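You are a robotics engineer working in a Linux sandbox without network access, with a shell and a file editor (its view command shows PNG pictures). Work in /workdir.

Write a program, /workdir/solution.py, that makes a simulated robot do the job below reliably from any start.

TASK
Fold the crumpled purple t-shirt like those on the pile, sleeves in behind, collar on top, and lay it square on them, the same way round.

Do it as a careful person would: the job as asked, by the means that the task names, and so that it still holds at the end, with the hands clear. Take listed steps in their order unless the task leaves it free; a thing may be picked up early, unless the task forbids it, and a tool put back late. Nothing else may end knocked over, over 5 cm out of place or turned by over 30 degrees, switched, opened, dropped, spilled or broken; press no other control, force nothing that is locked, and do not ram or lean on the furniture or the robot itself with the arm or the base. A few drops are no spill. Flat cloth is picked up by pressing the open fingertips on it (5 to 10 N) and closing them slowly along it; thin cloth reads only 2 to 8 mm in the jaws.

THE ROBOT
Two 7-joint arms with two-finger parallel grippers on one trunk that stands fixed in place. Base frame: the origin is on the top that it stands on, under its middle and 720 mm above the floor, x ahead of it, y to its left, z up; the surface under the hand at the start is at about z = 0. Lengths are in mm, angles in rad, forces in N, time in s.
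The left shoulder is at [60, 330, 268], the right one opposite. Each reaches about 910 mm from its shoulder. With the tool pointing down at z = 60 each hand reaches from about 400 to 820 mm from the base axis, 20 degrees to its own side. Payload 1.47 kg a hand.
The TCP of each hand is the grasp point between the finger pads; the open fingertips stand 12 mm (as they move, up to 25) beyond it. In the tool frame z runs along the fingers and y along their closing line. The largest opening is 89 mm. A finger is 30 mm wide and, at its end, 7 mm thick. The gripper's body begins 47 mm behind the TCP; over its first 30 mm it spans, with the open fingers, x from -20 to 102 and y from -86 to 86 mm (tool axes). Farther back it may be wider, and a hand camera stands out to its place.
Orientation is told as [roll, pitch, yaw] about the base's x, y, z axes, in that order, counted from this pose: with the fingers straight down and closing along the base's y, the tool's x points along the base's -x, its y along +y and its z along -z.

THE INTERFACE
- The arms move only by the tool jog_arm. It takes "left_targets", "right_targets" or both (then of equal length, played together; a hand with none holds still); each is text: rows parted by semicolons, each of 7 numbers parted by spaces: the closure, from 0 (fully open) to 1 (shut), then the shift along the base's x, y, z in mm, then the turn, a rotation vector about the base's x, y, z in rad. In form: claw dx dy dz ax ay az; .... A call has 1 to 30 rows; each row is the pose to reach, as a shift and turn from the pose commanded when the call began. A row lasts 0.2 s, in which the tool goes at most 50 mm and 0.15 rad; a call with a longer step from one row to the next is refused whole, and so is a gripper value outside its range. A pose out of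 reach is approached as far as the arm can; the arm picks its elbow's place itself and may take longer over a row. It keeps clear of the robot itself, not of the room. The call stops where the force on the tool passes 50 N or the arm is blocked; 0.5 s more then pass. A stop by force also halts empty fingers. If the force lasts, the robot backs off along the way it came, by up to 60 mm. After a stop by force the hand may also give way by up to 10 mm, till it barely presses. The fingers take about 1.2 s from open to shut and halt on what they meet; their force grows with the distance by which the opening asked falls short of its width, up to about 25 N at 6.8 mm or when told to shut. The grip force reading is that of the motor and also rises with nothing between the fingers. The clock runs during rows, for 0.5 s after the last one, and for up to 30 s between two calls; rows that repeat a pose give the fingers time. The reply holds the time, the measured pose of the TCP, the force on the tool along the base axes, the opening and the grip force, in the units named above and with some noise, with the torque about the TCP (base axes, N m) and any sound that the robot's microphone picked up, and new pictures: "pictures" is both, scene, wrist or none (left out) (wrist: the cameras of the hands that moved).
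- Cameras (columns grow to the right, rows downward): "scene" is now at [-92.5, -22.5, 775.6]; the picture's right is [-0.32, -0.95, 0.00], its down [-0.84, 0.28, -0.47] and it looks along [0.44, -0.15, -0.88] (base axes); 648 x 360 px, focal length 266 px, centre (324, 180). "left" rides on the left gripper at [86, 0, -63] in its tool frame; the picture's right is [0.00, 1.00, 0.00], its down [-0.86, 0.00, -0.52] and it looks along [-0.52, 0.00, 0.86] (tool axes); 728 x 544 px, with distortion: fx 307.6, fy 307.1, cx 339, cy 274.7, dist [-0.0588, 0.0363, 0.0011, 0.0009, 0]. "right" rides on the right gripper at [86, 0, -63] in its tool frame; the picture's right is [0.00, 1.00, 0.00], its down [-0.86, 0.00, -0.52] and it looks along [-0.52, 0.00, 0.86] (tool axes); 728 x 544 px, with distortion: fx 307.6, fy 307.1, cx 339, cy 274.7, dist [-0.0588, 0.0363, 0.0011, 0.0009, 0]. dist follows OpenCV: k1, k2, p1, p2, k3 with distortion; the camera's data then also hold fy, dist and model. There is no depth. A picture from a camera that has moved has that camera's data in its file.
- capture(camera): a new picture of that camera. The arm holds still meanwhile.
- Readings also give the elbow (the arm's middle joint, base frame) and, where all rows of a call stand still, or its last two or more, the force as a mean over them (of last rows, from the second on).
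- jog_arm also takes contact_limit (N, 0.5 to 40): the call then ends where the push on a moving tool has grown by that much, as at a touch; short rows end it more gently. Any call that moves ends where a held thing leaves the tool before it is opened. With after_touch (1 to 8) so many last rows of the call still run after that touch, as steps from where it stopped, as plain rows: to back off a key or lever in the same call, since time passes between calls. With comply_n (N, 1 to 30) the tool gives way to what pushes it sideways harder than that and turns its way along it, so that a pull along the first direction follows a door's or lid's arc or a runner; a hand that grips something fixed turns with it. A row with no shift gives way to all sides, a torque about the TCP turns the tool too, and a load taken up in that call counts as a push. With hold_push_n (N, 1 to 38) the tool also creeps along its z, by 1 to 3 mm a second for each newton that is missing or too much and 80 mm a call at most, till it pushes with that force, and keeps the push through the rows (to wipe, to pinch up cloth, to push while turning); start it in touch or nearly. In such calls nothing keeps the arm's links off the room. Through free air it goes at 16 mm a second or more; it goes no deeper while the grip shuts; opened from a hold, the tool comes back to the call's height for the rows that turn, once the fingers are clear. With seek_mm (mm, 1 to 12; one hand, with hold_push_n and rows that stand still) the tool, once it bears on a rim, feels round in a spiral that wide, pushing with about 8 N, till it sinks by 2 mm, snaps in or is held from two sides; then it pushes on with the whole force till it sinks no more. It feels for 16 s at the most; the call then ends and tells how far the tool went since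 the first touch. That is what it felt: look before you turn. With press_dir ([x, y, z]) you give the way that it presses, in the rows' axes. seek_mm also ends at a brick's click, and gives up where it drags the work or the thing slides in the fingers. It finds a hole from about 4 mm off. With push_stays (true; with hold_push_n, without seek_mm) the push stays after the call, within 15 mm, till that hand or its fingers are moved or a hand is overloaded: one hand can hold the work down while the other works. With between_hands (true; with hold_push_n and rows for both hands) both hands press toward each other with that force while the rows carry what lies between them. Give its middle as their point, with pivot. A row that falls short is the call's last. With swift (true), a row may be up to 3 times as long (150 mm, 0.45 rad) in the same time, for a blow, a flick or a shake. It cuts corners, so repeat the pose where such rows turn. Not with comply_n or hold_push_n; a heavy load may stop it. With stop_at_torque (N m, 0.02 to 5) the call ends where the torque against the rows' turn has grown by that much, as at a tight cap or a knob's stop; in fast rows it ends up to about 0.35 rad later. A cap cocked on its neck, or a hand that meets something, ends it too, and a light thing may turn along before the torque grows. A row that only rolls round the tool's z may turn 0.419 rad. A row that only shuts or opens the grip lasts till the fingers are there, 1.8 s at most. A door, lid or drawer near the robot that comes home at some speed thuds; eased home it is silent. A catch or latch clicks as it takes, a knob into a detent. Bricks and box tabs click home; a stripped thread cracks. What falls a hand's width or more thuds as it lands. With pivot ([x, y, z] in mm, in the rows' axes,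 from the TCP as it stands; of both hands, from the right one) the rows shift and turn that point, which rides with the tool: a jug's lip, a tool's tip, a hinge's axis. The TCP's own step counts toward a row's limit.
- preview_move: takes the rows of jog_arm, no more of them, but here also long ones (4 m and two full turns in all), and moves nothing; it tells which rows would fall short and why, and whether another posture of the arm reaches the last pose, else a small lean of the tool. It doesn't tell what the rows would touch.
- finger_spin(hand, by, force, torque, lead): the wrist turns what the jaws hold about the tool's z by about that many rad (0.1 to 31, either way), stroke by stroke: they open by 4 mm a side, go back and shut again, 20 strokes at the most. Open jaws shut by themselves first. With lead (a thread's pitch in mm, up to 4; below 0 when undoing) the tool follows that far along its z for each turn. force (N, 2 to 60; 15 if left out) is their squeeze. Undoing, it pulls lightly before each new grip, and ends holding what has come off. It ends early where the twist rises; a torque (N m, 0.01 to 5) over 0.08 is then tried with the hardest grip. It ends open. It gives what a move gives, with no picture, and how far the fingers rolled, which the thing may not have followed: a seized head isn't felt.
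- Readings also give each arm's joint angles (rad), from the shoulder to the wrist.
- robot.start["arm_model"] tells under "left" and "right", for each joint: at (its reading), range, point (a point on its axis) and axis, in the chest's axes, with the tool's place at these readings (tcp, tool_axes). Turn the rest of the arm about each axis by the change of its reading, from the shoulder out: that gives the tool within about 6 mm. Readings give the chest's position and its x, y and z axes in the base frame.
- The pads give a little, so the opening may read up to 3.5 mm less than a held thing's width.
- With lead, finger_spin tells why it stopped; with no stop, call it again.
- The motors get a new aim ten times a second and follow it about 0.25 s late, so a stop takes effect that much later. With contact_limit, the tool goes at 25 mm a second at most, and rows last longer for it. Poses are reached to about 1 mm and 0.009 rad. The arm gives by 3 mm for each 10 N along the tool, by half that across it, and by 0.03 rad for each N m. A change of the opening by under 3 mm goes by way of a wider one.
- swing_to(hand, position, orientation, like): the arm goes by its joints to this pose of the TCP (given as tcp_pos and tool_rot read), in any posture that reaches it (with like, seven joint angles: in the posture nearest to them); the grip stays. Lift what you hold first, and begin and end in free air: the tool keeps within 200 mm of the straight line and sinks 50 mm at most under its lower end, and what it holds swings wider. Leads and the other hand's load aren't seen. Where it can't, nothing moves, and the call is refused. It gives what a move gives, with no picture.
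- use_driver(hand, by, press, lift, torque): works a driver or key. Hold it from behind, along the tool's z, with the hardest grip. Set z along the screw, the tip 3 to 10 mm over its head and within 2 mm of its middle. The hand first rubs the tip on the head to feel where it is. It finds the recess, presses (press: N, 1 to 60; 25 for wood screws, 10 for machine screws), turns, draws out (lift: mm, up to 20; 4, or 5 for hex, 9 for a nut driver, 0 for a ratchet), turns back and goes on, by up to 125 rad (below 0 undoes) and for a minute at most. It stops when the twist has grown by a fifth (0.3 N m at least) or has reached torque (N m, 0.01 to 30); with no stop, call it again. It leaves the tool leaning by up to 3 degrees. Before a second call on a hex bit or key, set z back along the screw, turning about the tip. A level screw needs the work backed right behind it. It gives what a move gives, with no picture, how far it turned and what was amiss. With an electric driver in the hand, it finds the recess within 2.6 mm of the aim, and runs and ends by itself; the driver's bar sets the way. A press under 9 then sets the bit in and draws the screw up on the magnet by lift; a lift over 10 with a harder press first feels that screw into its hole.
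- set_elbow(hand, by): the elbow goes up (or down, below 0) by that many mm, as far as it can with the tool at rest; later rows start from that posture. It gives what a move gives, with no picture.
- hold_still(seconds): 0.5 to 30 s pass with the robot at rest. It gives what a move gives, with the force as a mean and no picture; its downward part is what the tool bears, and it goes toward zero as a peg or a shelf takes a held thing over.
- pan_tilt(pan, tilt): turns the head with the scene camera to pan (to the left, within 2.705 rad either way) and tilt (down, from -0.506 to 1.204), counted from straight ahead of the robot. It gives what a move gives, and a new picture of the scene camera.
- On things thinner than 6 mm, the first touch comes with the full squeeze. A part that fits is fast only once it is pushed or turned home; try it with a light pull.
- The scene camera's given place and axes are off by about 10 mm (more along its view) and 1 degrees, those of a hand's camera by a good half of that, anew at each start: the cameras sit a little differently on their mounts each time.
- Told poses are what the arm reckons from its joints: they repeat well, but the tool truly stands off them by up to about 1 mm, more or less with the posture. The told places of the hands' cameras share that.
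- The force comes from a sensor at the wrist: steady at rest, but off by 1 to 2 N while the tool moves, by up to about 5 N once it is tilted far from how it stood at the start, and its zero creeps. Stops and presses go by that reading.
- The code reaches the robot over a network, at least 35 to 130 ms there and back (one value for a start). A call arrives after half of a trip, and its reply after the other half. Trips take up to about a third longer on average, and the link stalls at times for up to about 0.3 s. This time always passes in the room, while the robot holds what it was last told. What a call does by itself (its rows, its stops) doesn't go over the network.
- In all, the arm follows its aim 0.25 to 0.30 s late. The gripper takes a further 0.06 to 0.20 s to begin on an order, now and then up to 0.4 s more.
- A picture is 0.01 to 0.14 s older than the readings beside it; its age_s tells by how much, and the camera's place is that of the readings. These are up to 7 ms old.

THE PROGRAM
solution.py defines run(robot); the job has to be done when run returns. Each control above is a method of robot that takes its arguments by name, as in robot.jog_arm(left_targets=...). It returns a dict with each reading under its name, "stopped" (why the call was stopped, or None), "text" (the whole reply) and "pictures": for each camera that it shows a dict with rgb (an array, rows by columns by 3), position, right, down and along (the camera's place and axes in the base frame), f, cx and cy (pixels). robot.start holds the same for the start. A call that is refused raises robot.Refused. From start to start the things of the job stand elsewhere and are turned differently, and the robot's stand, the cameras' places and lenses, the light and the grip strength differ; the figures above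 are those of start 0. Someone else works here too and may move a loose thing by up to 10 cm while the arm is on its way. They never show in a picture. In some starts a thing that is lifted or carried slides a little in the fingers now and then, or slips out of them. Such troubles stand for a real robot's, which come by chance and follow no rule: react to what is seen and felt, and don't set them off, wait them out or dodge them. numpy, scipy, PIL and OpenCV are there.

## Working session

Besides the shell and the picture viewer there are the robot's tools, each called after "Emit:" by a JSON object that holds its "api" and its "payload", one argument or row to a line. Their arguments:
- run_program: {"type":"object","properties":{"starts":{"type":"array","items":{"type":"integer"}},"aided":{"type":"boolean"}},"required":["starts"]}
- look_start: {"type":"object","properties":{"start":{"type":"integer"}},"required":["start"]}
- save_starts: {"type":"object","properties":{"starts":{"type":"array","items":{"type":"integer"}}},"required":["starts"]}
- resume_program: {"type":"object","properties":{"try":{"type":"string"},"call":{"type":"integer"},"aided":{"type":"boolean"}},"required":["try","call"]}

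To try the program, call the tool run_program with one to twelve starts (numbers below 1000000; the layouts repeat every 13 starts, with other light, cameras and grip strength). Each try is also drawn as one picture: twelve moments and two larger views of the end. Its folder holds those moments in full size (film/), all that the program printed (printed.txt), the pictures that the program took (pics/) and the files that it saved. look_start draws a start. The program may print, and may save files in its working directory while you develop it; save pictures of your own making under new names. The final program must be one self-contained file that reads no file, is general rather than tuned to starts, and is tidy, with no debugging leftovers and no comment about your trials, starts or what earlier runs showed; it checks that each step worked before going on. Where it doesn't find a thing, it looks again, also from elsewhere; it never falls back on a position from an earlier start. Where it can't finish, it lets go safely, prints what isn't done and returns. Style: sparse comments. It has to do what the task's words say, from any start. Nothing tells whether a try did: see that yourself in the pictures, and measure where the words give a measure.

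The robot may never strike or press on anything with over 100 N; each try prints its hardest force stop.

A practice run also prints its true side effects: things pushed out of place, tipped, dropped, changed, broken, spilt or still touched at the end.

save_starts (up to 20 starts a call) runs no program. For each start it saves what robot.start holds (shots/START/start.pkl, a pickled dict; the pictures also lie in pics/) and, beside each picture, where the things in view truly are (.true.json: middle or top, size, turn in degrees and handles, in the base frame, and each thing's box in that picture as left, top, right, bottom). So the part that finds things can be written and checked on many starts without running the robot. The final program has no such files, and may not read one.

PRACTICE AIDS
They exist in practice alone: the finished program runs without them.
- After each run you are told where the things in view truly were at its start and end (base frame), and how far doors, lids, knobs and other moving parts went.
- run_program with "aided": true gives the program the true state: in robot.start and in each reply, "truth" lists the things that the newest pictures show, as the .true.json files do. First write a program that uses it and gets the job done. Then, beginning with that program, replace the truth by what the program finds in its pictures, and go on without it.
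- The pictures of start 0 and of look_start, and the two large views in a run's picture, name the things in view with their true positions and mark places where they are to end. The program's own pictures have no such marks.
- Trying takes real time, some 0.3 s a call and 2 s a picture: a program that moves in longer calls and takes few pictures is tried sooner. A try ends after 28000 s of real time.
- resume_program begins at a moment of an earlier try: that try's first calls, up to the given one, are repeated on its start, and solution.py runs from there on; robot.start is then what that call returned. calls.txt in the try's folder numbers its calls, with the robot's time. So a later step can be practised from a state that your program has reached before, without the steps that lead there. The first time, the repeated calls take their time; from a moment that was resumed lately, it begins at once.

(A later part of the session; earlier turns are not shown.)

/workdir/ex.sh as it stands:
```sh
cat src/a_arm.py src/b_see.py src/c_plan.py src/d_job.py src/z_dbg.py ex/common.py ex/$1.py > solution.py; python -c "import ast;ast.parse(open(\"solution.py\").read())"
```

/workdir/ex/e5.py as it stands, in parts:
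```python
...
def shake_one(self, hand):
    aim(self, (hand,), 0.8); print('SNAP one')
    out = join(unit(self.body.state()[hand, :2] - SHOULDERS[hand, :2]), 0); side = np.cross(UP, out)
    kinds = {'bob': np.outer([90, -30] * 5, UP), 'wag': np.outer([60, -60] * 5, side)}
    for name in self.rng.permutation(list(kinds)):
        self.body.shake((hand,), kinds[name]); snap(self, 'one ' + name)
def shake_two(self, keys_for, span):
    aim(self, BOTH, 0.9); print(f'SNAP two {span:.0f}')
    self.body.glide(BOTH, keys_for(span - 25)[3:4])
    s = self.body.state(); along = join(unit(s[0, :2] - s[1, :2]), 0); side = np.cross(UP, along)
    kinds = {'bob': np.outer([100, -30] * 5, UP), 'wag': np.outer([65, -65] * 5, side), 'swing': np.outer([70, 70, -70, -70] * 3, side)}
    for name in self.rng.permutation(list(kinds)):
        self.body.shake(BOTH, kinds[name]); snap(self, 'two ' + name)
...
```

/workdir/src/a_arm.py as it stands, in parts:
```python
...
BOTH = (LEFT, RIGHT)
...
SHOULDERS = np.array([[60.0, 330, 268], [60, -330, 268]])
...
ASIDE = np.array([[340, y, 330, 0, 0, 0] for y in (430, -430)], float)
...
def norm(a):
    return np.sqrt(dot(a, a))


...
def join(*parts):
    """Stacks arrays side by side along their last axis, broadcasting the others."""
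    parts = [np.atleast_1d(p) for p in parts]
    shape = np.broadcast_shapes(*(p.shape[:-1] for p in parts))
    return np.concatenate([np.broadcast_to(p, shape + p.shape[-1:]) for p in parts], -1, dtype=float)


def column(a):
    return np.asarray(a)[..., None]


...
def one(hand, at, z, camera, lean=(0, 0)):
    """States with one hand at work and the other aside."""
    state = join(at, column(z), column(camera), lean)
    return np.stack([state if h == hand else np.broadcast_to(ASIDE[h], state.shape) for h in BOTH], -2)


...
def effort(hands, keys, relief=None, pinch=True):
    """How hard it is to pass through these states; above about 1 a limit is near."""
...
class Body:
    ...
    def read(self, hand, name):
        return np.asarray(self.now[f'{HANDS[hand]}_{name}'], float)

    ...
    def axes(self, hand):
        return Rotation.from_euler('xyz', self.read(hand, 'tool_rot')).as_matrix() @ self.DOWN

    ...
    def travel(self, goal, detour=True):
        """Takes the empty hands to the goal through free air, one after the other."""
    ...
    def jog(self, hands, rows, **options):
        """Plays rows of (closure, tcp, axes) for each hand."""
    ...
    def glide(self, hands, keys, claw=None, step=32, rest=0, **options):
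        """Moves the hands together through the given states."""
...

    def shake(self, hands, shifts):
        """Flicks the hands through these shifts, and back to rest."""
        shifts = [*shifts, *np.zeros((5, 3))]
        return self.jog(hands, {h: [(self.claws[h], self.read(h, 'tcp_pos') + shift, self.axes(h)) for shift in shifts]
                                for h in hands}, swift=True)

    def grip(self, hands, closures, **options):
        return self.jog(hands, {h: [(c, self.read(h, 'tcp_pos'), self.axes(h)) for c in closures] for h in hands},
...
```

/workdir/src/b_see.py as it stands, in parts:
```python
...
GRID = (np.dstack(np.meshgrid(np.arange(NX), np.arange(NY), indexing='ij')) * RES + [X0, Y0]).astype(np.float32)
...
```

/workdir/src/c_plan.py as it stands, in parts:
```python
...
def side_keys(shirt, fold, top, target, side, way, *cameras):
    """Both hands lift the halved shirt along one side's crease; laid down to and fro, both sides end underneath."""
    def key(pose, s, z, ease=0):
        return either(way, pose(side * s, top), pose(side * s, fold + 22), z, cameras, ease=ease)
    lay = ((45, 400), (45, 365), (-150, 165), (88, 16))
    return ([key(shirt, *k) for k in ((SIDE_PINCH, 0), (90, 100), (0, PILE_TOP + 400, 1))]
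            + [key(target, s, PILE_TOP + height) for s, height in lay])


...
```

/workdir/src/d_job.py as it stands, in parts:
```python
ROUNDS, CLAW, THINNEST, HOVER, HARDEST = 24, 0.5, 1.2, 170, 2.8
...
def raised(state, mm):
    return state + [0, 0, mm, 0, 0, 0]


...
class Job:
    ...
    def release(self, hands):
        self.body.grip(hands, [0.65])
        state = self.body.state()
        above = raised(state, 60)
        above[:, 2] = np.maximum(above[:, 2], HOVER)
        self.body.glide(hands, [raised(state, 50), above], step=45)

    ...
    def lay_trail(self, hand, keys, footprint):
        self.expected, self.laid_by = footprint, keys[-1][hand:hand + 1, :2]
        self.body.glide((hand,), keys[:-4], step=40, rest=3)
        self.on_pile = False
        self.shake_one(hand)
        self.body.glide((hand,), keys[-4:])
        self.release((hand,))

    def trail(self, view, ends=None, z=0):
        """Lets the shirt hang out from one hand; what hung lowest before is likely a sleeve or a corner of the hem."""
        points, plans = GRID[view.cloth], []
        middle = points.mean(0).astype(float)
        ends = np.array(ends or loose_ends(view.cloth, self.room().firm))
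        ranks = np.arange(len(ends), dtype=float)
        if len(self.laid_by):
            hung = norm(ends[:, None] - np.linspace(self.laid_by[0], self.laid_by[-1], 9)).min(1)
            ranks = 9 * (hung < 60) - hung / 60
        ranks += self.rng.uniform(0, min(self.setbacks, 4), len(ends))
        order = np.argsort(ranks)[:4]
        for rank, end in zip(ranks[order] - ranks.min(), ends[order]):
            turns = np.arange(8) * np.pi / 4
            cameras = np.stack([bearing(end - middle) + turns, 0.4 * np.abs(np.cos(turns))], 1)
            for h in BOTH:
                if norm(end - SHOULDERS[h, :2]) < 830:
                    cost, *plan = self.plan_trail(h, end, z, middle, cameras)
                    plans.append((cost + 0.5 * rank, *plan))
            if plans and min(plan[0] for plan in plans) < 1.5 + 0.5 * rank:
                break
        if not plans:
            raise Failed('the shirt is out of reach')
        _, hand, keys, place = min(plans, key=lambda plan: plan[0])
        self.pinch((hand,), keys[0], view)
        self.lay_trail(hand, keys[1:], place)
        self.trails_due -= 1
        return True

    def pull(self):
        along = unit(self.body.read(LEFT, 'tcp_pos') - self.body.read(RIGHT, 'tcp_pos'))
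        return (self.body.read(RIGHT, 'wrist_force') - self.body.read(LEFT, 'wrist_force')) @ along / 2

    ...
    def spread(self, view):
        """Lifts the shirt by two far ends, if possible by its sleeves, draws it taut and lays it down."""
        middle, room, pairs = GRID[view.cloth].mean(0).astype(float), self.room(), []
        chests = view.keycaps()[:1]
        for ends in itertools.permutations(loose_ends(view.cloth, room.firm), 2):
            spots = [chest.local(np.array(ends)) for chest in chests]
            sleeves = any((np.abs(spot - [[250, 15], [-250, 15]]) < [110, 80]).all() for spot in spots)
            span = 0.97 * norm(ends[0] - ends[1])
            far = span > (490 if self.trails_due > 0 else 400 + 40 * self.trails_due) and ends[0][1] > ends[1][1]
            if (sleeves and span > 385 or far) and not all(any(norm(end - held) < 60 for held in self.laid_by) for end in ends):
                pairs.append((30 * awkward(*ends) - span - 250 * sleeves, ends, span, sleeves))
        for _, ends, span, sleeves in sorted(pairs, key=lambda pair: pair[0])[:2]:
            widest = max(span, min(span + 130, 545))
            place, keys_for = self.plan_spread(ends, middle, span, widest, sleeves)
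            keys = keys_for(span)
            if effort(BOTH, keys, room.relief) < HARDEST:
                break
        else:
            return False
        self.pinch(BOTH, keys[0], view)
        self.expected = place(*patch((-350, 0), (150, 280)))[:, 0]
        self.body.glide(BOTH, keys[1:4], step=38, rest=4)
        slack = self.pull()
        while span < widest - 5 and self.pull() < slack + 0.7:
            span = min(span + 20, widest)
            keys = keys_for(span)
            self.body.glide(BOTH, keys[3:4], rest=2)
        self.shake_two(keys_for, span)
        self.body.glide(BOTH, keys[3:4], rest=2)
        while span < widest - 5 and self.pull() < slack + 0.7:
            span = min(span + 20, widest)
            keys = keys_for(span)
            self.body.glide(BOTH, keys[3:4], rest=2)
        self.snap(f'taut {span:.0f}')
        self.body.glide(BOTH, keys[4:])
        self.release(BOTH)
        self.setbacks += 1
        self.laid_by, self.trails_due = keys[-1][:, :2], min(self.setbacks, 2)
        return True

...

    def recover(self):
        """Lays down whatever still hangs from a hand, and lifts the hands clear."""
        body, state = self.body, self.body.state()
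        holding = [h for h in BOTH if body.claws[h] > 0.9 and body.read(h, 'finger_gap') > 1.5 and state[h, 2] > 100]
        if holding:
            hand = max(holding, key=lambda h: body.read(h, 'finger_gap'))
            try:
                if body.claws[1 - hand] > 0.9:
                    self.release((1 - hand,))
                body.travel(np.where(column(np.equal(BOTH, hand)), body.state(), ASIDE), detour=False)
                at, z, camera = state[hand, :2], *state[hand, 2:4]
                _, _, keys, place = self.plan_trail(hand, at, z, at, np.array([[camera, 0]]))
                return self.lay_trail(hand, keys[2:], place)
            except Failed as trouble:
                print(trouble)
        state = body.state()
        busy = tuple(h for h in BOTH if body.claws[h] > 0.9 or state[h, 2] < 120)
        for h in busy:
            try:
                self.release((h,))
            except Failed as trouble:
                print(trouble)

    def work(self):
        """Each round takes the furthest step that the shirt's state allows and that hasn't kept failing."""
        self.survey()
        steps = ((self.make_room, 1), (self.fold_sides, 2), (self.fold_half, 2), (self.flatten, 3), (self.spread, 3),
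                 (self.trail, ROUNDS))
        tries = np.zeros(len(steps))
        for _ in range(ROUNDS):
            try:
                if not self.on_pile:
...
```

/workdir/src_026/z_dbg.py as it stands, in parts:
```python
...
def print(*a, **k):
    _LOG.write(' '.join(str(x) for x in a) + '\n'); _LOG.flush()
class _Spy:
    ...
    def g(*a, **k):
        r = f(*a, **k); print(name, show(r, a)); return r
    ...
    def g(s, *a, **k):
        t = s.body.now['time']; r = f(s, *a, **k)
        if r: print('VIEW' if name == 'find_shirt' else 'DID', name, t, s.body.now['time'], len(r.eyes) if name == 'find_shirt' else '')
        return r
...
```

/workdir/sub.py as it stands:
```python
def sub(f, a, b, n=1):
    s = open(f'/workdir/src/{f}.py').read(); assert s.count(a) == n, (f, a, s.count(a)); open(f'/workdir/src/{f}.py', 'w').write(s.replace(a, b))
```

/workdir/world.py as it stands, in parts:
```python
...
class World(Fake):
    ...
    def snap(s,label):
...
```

View /workdir/v/a.png

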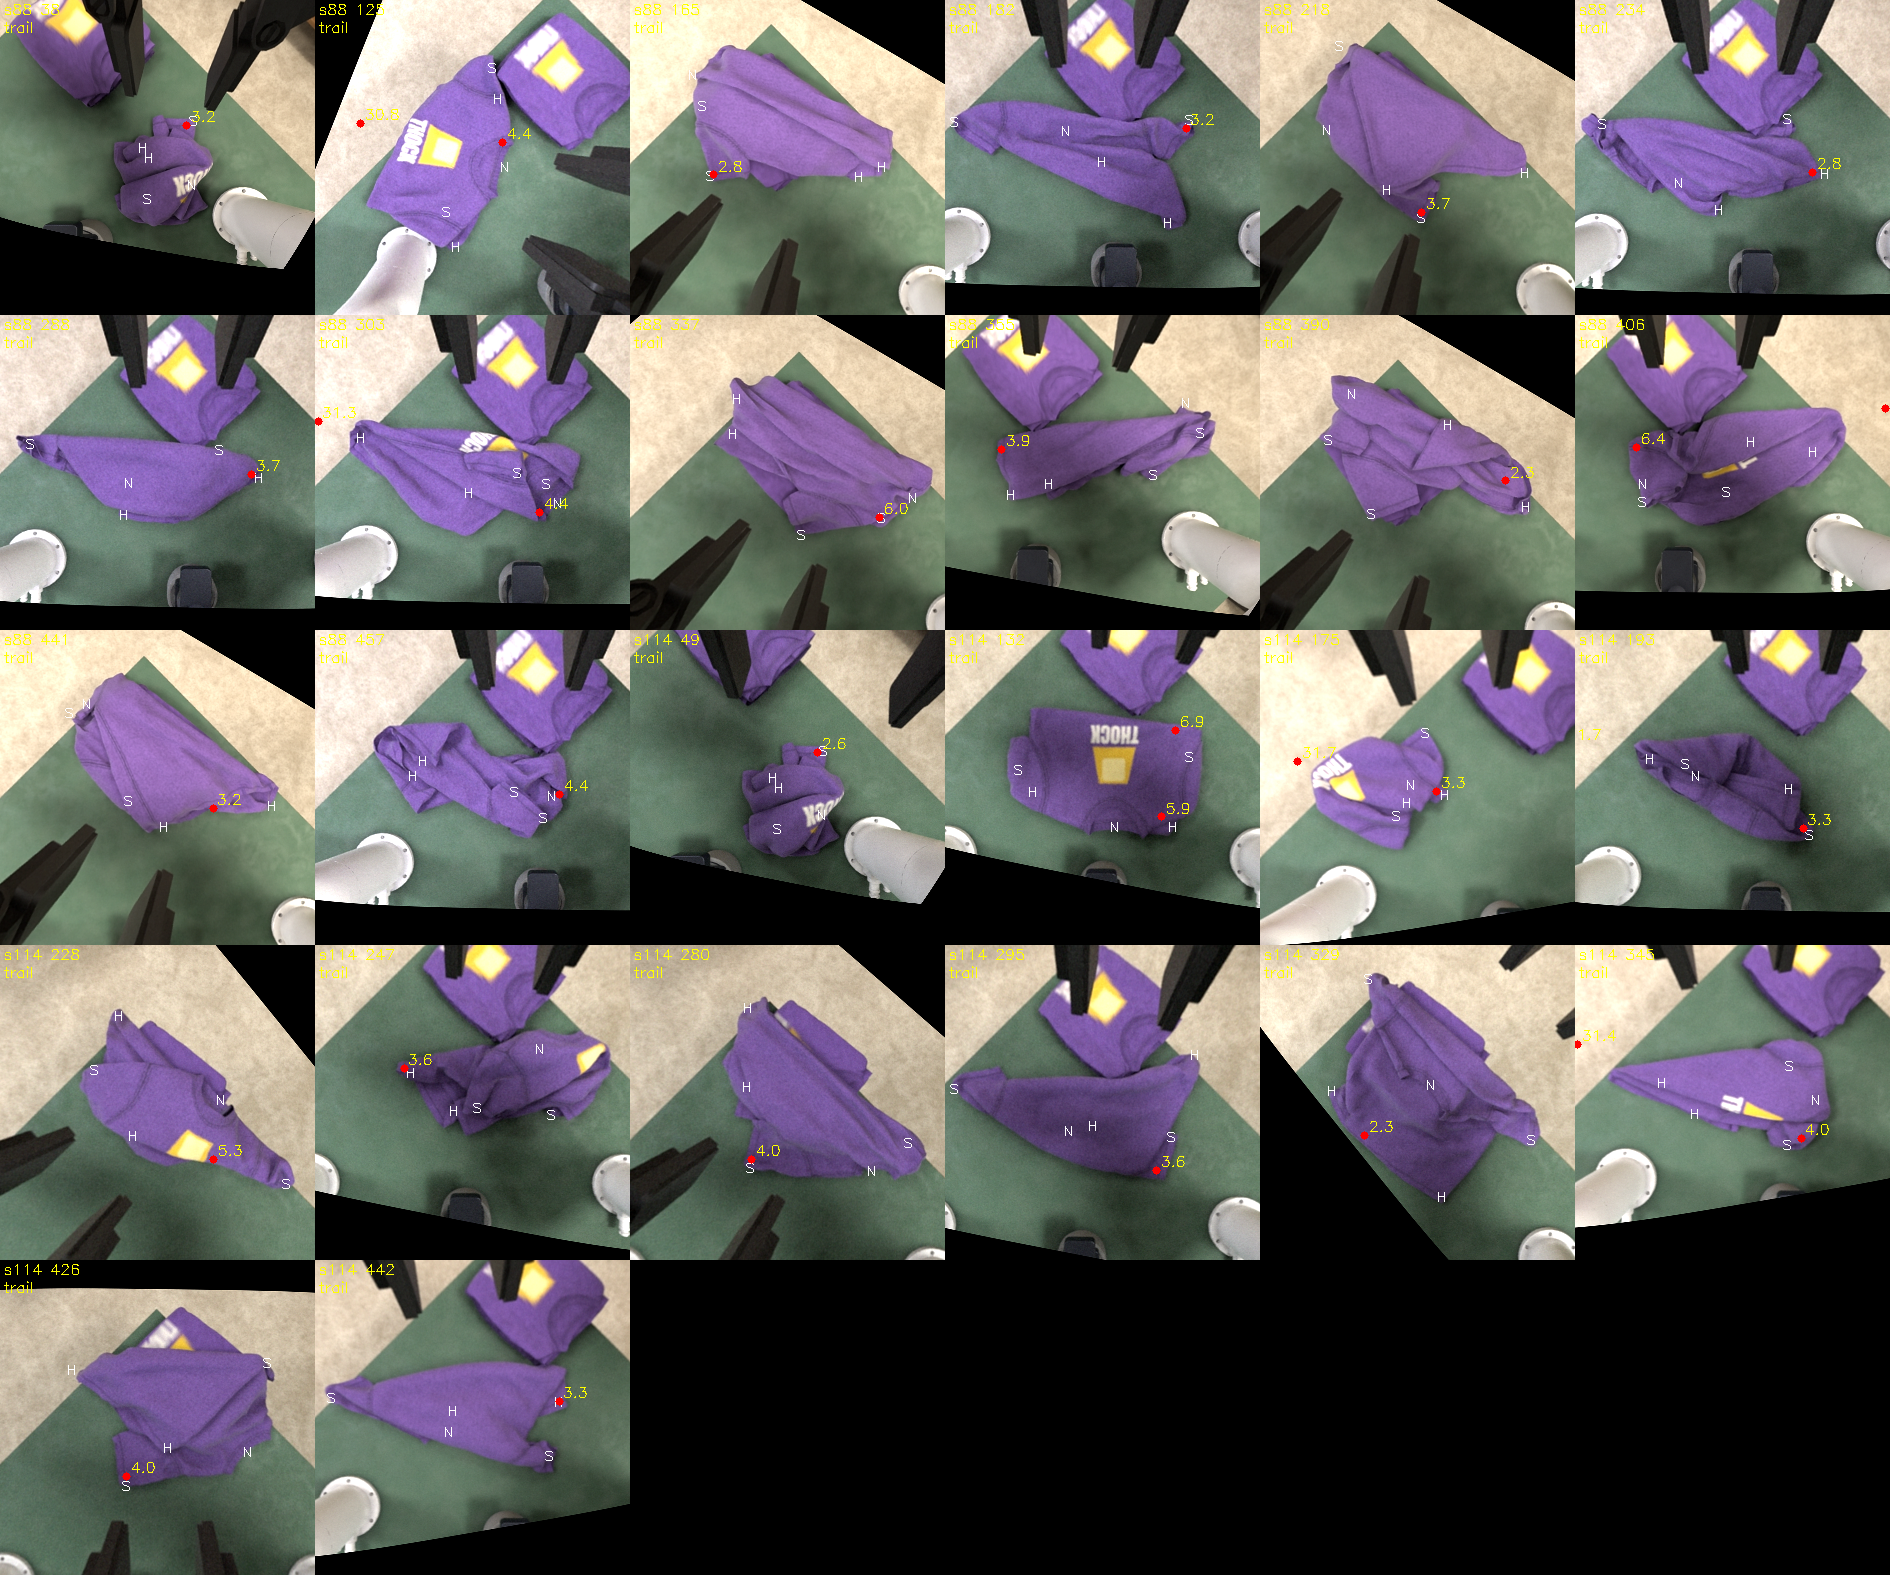

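```bash
cd /workdir && cat > pulls.py <<'E'
import glob,re,sys,numpy as np
for d in sorted(glob.glob('runs/0*_start*')):
    if d[5:8] not in sys.argv[1:]: continue
    js=[]; pend=None
    for l in open(d+'/log.txt'):
        if l.startswith('VIEW'): js=[]
        if 'jog_arm' in l and l[0]=='#': js.append([(np.array(eval(a)),float(g),np.array(eval(f))) for a,g,f in re.findall(r'[LR] (\[.*?\]) g(\S+) F(\[.*?\])',l)])
        if l.startswith('DID'):
            if pend: print(pend,'->',l.split()[1]); pend=None
            if l.split()[1]=='spread':
                o=[]
                for L,R in js[2:-3]:
                    u=L[0]-R[0]; n=np.linalg.norm(u); o.append('%d:%.1f'%(n,(R[2]-L[2])@u/n/2))
                pend=d[5:]+' g%.1f/%.1f '%(js[2][0][1],js[2][1][1])+' '.join(o)
E
python pulls.py 026 021
```

```text
021_start39 g3.6/3.6 474:0.7 492:1.1 512:2.4 -> flatten
021_start40 g2.8/4.8 466:0.4 482:1.1 501:2.5 -> flatten
021_start44 g4.9/3.6 512:0.3 531:0.6 544:1.1 -> flatten
021_start46 g2.7/3.1 466:0.7 483:1.3 502:2.2 -> flatten
021_start47 g3.4/3.4 487:0.7 506:1.6 -> flatten
021_start47 g4.2/4.2 384:0.5 403:1.4 -> flatten
021_start50 g2.3/3.2 480:0.5 498:0.9 516:2.3 -> fold_half
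021_start51 g3.5/3.8 492:0.3 510:0.7 528:1.1 -> flatten
021_start51 g3.8/4.5 445:0.2 463:0.8 482:1.3 -> spread
021_start51 g3.5/3.1 441:0.5 458:1.4 -> trail
021_start51 g3.1/3.1 482:0.4 499:0.4 518:0.7 539:1.4 -> flatten
021_start55 g3.6/3.6 471:0.3 488:0.6 508:1.2 -> spread
021_start55 g2.7/3.6 385:0.1 403:0.4 423:0.9 -> trail
021_start55 g2.7/4.1 431:0.2 449:0.4 468:1.1 -> spread
021_start55 g3.6/3.6 365:0.1 381:1.2 -> spread
021_start55 g4.8/2.0 411:0.2 428:0.2 450:0.6 469:1.5 -> trail
021_start55 g3.2/4.1 457:0.3 473:1.2 -> spread
021_start55 g2.4/4.8 404:0.2 422:0.4 441:0.8 462:2.4 -> trail
021_start55 g4.4/2.7 452:0.3 469:0.7 488:1.3 -> spread
021_start55 g4.1/4.4 411:0.4 428:1.3 -> trail
021_start55 g3.6/4.4 460:0.5 476:1.1 496:2.5 -> trail
021_start60 g4.8/3.5 484:0.8 502:1.4 521:2.6 -> flatten
021_start60 g4.4/3.5 483:0.6 503:0.9 521:1.7 -> flatten
021_start60 g3.5/3.3 379:0.4 399:0.5 418:0.5 437:0.6 458:0.8 479:1.1 -> spread
021_start60 g3.5/3.3 451:0.7 469:1.1 490:1.7 -> trail
021_start62 g3.5/1.9 487:0.7 505:1.0 525:1.7 -> flatten
021_start62 g3.5/4.8 360:0.5 377:1.6 -> trail
021_start62 g3.2/4.0 496:0.7 514:1.4 -> trail
021_start62 g2.9/4.5 376:0.6 393:0.7 413:1.0 432:1.6 -> trail
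021_start62 g2.9/3.2 369:0.6 388:0.5 406:0.5 426:0.8 446:1.0 465:1.1 485:2.2 -> trail
021_start62 g4.0/3.5 471:0.5 488:0.8 508:1.2 528:1.8 -> trail
021_start68 g3.2/3.5 448:0.3 464:0.8 483:2.6 -> flatten
021_start75 g2.4/3.5 497:0.5 513:0.7 532:1.3 -> flatten
021_start75 g3.2/4.0 369:0.1 386:2.1 -> spread
021_start75 g4.5/6.1 360:-0.2 379:-0.1 398:-0.1 417:0.2 438:0.4 457:0.7 -> trail
021_start75 g3.5/4.0 350:0.1 368:0.4 386:1.2 -> spread
021_start75 g3.5/4.8 370:0.1 390:0.5 409:0.8 429:0.8 448:1.5 -> trail
021_start75 g4.0/2.9 456:0.2 473:0.5 491:1.2 -> flatten
026_start101 g3.3/2.9 486:0.1 502:0.2 523:0.6 542:1.1 -> flatten
026_start114 g4.3/2.6 513:0.3 533:0.4 544:0.8 -> flatten
026_start114 g3.6/3.3 457:0.1 477:0.9 -> trail
026_start114 g4.3/4.0 468:0.5 486:1.5 -> trail
026_start114 g4.0/2.3 422:0.2 440:0.6 460:1.9 -> trail
026_start114 g4.0/3.6 446:0.2 465:0.4 484:1.1 -> trail
026_start168 g3.5/3.5 494:0.2 511:0.8 531:1.2 -> flatten
026_start28 g3.5/3.8 465:0.3 482:0.9 503:2.1 -> flatten
026_start35 g2.6/2.6 484:0.3 499:0.9 521:2.3 -> fold_half
026_start52 g4.6/4.6 466:0.7 484:1.3 501:2.8 -> flatten
026_start52 g6.1/4.2 369:1.0 387:3.3 -> spread
026_start57 g3.6/3.6 500:0.7 517:1.2 538:2.4 -> flatten
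026_start73 g3.4/3.0 495:0.5 514:0.8 532:1.1 545:1.8 -> flatten
026_start81 g3.6/3.2 460:0.9 476:1.8 -> flatten
026_start86 g3.6/4.0 473:0.8 491:1.5 509:2.3 -> flatten
026_start88 g3.7/3.9 457:0.4 474:1.2 -> flatten
026_start88 g3.9/3.2 410:0.7 427:2.5 -> trail
026_start88 g3.9/4.4 463:0.6 481:1.2 501:2.2 -> trail
026_start88 g3.7/3.2 487:0.8 505:1.5 -> trail
026_start88 g3.9/3.9 435:0.8 452:3.0 -> trail
026_start88 g3.7/4.4 405:0.7 422:0.7 442:1.1 461:1.8 -> trail
026_start88 g3.7/2.1 443:0.6 462:0.7 481:1.2 500:1.9 -> trail
026_start94 g3.8/3.5 461:0.4 478:0.7 497:1.2 -> trail
026_start94 g3.5/2.4 483:0.3 499:0.6 521:1.0 -> trail
026_start94 g5.2/3.1 414:-0.0 434:0.2 453:0.4 474:0.8 -> trail
026_start94 g5.2/2.8 403:0.0 421:0.1 442:0.3 462:0.9 -> trail
026_start94 g3.1/2.8 495:0.4 511:0.6 531:1.5 -> trail
026_start94 g3.5/3.5 470:0.5 487:0.7 506:1.8 -> trail
026_start94 g2.4/2.4 475:0.3 492:0.9 512:1.8 -> trail
```

```bash
cd /workdir && python ext.py 026; cat ext.py | head -30
```

```text
026s101  C [[106, -98], [70, 132], [-106, 89], [-105, -115]] N [-9, 110] z 85.0 own [[-69, 59], [-1, 92], [-18, 16], [8, 10]] [-120, -121, 115, 134]
026s101  C [[106, -99], [72, 133], [-109, 87], [-110, -109]] N [-7, 112] z 79.0 own [[-68, 61], [0, 94], [-17, 19], [9, 11]] [-120, -126, 116, 127]
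026s114  C [[90, -110], [101, 121], [-117, 117], [-103, -116]] N [-13, 117] z 84.0 own [[-107, 106], [-29, 76], [-34, 58], [6, -11]] [-123, -122, 105, 133]
026s168  C [[93, 105], [-104, 112], [-99, -114], [78, -126]] N [14, 120] z 87.0 own [[-72, 111], [-11, 84], [-22, -7], [9, 17]] [-114, -128, 100, 131]
026s168  C [[91, 105], [-106, 114], [-105, -114], [75, -128]] N [11, 119] z 79.0 own [[-74, 112], [-13, 83], [-25, -7], [7, 17]] [-109, -127, 109, 127]
026s28   C [[87, -126], [96, 110], [-111, 98], [-104, -114]] N [15, 117] z 85.0 own [[-34, 87], [35, 102], [-20, -17], [26, 32]] [-114, -128, 105, 128]
026s28   C [[94, -130], [96, 109], [-111, 96], [-106, -120]] N [15, 115] z 75.0 own [[-34, 86], [34, 101], [-20, -18], [26, 30]] [-109, -128, 111, 127]
026s35   C [[97, 101], [-103, 111], [-102, -116], [80, -119]] N [6, 116] z 84.0 own [[-49, 108], [-9, 92], [-9, 7], [20, 21]] [-114, -123, 95, 126]
026s35   C [[81, -117], [87, 109], [-108, 110], [-109, -116]] N [2, 116] z 75.0 own [[-53, 108], [-13, 93], [-12, 8], [17, 21]] [-105, -124, 106, 123]
026s52   C [[-80, 208], [-306, 425], [-366, 268], [-140, 146]] N [-302, 325] z -627.0 own [[-306, 425], [-184, 362], [-80, 208], [-357, 385]] [-99, -122, 95, 116]
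026s57   C [[75, -115], [78, 125], [-105, 102], [-100, -115]] N [11, 109] z 90.0 own [[-100, 87], [-17, 80], [-4, 4], [0, 11]] [-118, -123, 99, 125]
026s57   C [[75, -118], [78, 125], [-105, 102], [-103, -116]] N [11, 108] z 81.0 own [[-100, 87], [-17, 81], [-4, 4], [0, 12]] [-120, -123, 99, 123]
026s73   C [[73, -114], [99, 115], [-100, 105], [-93, -115]] N [-1, 121] z 86.0 own [[-51, 104], [9, 84], [-19, 18], [16, 22]] [-111, -124, 108, 136]
026s73   C [[73, -116], [100, 114], [-100, 105], [-97, -114]] N [1, 120] z 78.0 own [[-50, 103], [9, 84], [-19, 18], [17, 22]] [-111, -125, 108, 135]
026s81   C [[86, -118], [84, 112], [-111, 94], [-103, -119]] N [-3, 123] z 82.0 own [[-58, 66], [13, 84], [-13, 16], [21, 5]] [-119, -128, 101, 130]
026s81   C [[90, -117], [86, 114], [-111, 94], [-103, -119]] N [-3, 124] z 75.0 own [[-58, 67], [13, 86], [-12, 17], [22, 6]] [-111, -130, 112, 129]
026s86   C [[79, -115], [93, 108], [-114, 93], [-100, -116]] N [1, 116] z 92.0 own [[-44, 91], [-5, 91], [-29, 12], [12, 3]] [-116, -127, 100, 125]
026s86   C [[81, -116], [94, 107], [-114, 93], [-107, -118]] N [1, 115] z 81.0 own [[-44, 91], [-5, 91], [-29, 12], [12, 3]] [-116, -129, 100, 124]
import glob,re,sys,numpy as np
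for d in sorted(glob.glob('runs/0*_start*')):
    if d[5:8] not in sys.argv[1:]: continue
    L=open(d+'/log.txt').read().split('\n'); t=None
    for l in L:
        m=re.match(r'   truth pile (\[.*\]) (.*)',l)
        if m and eval(m.group(1))[2]>20: pile=(np.array(eval(m.group(1))[:2]),np.radians(float(m.group(2))))
        if l.startswith('   truth {'): t=eval(l[9:])
        if l.startswith('inspect') and t:
            R=np.array([[np.cos(pile[1]),-np.sin(pile[1])],[np.sin(pile[1]),np.cos(pile[1])]])
            f=lambda p:((np.array(p)[...,:2]-pile[0])@R).round().astype(int).tolist()
            print(d[5:].replace('_start','s').ljust(8),'C',f(t['corners']),'N',f(t['neck']),'z',t['top_z'],'own',f(t['own_corners']),np.round([float(x) for x in re.findall(r'-?\d+\.\d*',re.sub(r'\[\[.*|\[\(.*','',l))]).astype(int).tolist())
```

```bash
cd /workdir && python - <<'E'
from sub import sub
import re
sub('a_arm', """    def shake(self, hands, shifts):
        \"\"\"Flicks the hands through these shifts, and back to rest.\"\"\"
        shifts = [*shifts, *np.zeros((5, 3))]
        return self.jog(hands, {h: [(self.claws[h], self.read(h, 'tcp_pos') + shift, self.axes(h)) for shift in shifts]
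                                for h in hands}, swift=True)

""", "")
sub('d_job', """        self.shake_one(hand)
""", "")
sub('d_job', """        self.shake_two(keys_for, span)
        self.body.glide(BOTH, keys[3:4], rest=2)
        while span < widest - 5 and self.pull() < slack + 0.7:
            span = min(span + 20, widest)
            keys = keys_for(span)
            self.body.glide(BOTH, keys[3:4], rest=2)
        self.snap(f'taut {span:.0f}')
""", "")
sub('d_job', """        self.setbacks += 1
        self.laid_by, self.trails_due = keys[-1][:, :2], min(self.setbacks, 2)
""", """        self.setbacks += 1
        self.laid_by, self.trails_due = keys[-1][:, :2], 1
""")
sub('d_job', "else 400 + 40 * self.trails_due)", "else 425 + 20 * self.trails_due)")
sub('d_job', "self.rng.uniform(0, min(self.setbacks, 4), len(ends))", "self.rng.uniform(0, min(self.setbacks / 3, 2), len(ends))")
sub('d_job', "self.pull() < slack + 0.7", "self.pull() < slack + 1.1")
sub('c_plan', "lay = ((45, 400), (45, 365), (-150, 165), (88, 16))", "lay = ((41, 400), (41, 365), (-154, 165), (84, 16))")
s=open('src/d_job.py').read()
a=s.index("    def recover(self):"); b=s.index("    def work(self):")
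s=s[:a]+'''    def set_down(self, hand):
        """Lowers what hangs from one hand onto a free part of the table."""
        room, cameras = self.room(), np.arange(12) * np.pi / 6
        merit = (np.min([room.inside, room.clear, room.off_pile], 0).clip(max=150)
                 - np.maximum(np.abs(norm(GRID - SHOULDERS[hand, :2]) - 420) - 100, 0))
        states = one(hand, GRID.reshape(-1, 2)[merit.argmax()], 40, cameras)
        state = states[effort((hand,), [raised(states, 420), states], pinch=False).argmin()]
        self.body.travel(np.where(column(np.equal(BOTH, hand)), self.body.state(), ASIDE), detour=False)
        self.body.travel(raised(state, 420), detour=False)
        self.body.glide((hand,), [state])
        self.expected, self.laid_by, self.trails_due, self.on_pile = None, [], 2, False
        self.release((hand,))

    def recover(self):
        """Lets go of the shirt over the table, and lifts the hands clear."""
        body, heights = self.body, self.body.state()[:, 2]
        loads = [body.read(h, 'finger_gap') * (body.claws[h] > 0.9 and heights[h] > 100) for h in BOTH]
        for hand in np.argsort(loads):
            try:
                if hand == np.argmax(loads) and loads[hand] > THINNEST:
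                    self.set_down(hand)
                elif body.claws[hand] > 0.9 or heights[hand] < 120:
                    self.release((hand,))
            except Failed as trouble:
                print(trouble)

'''+s[b:]
open('src/d_job.py','w').write(s)
E
grep -n "plan_trail\|lay_trail" src/d_job.py
```

```text
145:    def plan_trail(self, hand, end, z, middle, cameras):
165:    def lay_trail(self, hand, keys, footprint):
188:                    cost, *plan = self.plan_trail(h, end, z, middle, cameras)
196:        self.lay_trail(hand, keys[1:], place)
```

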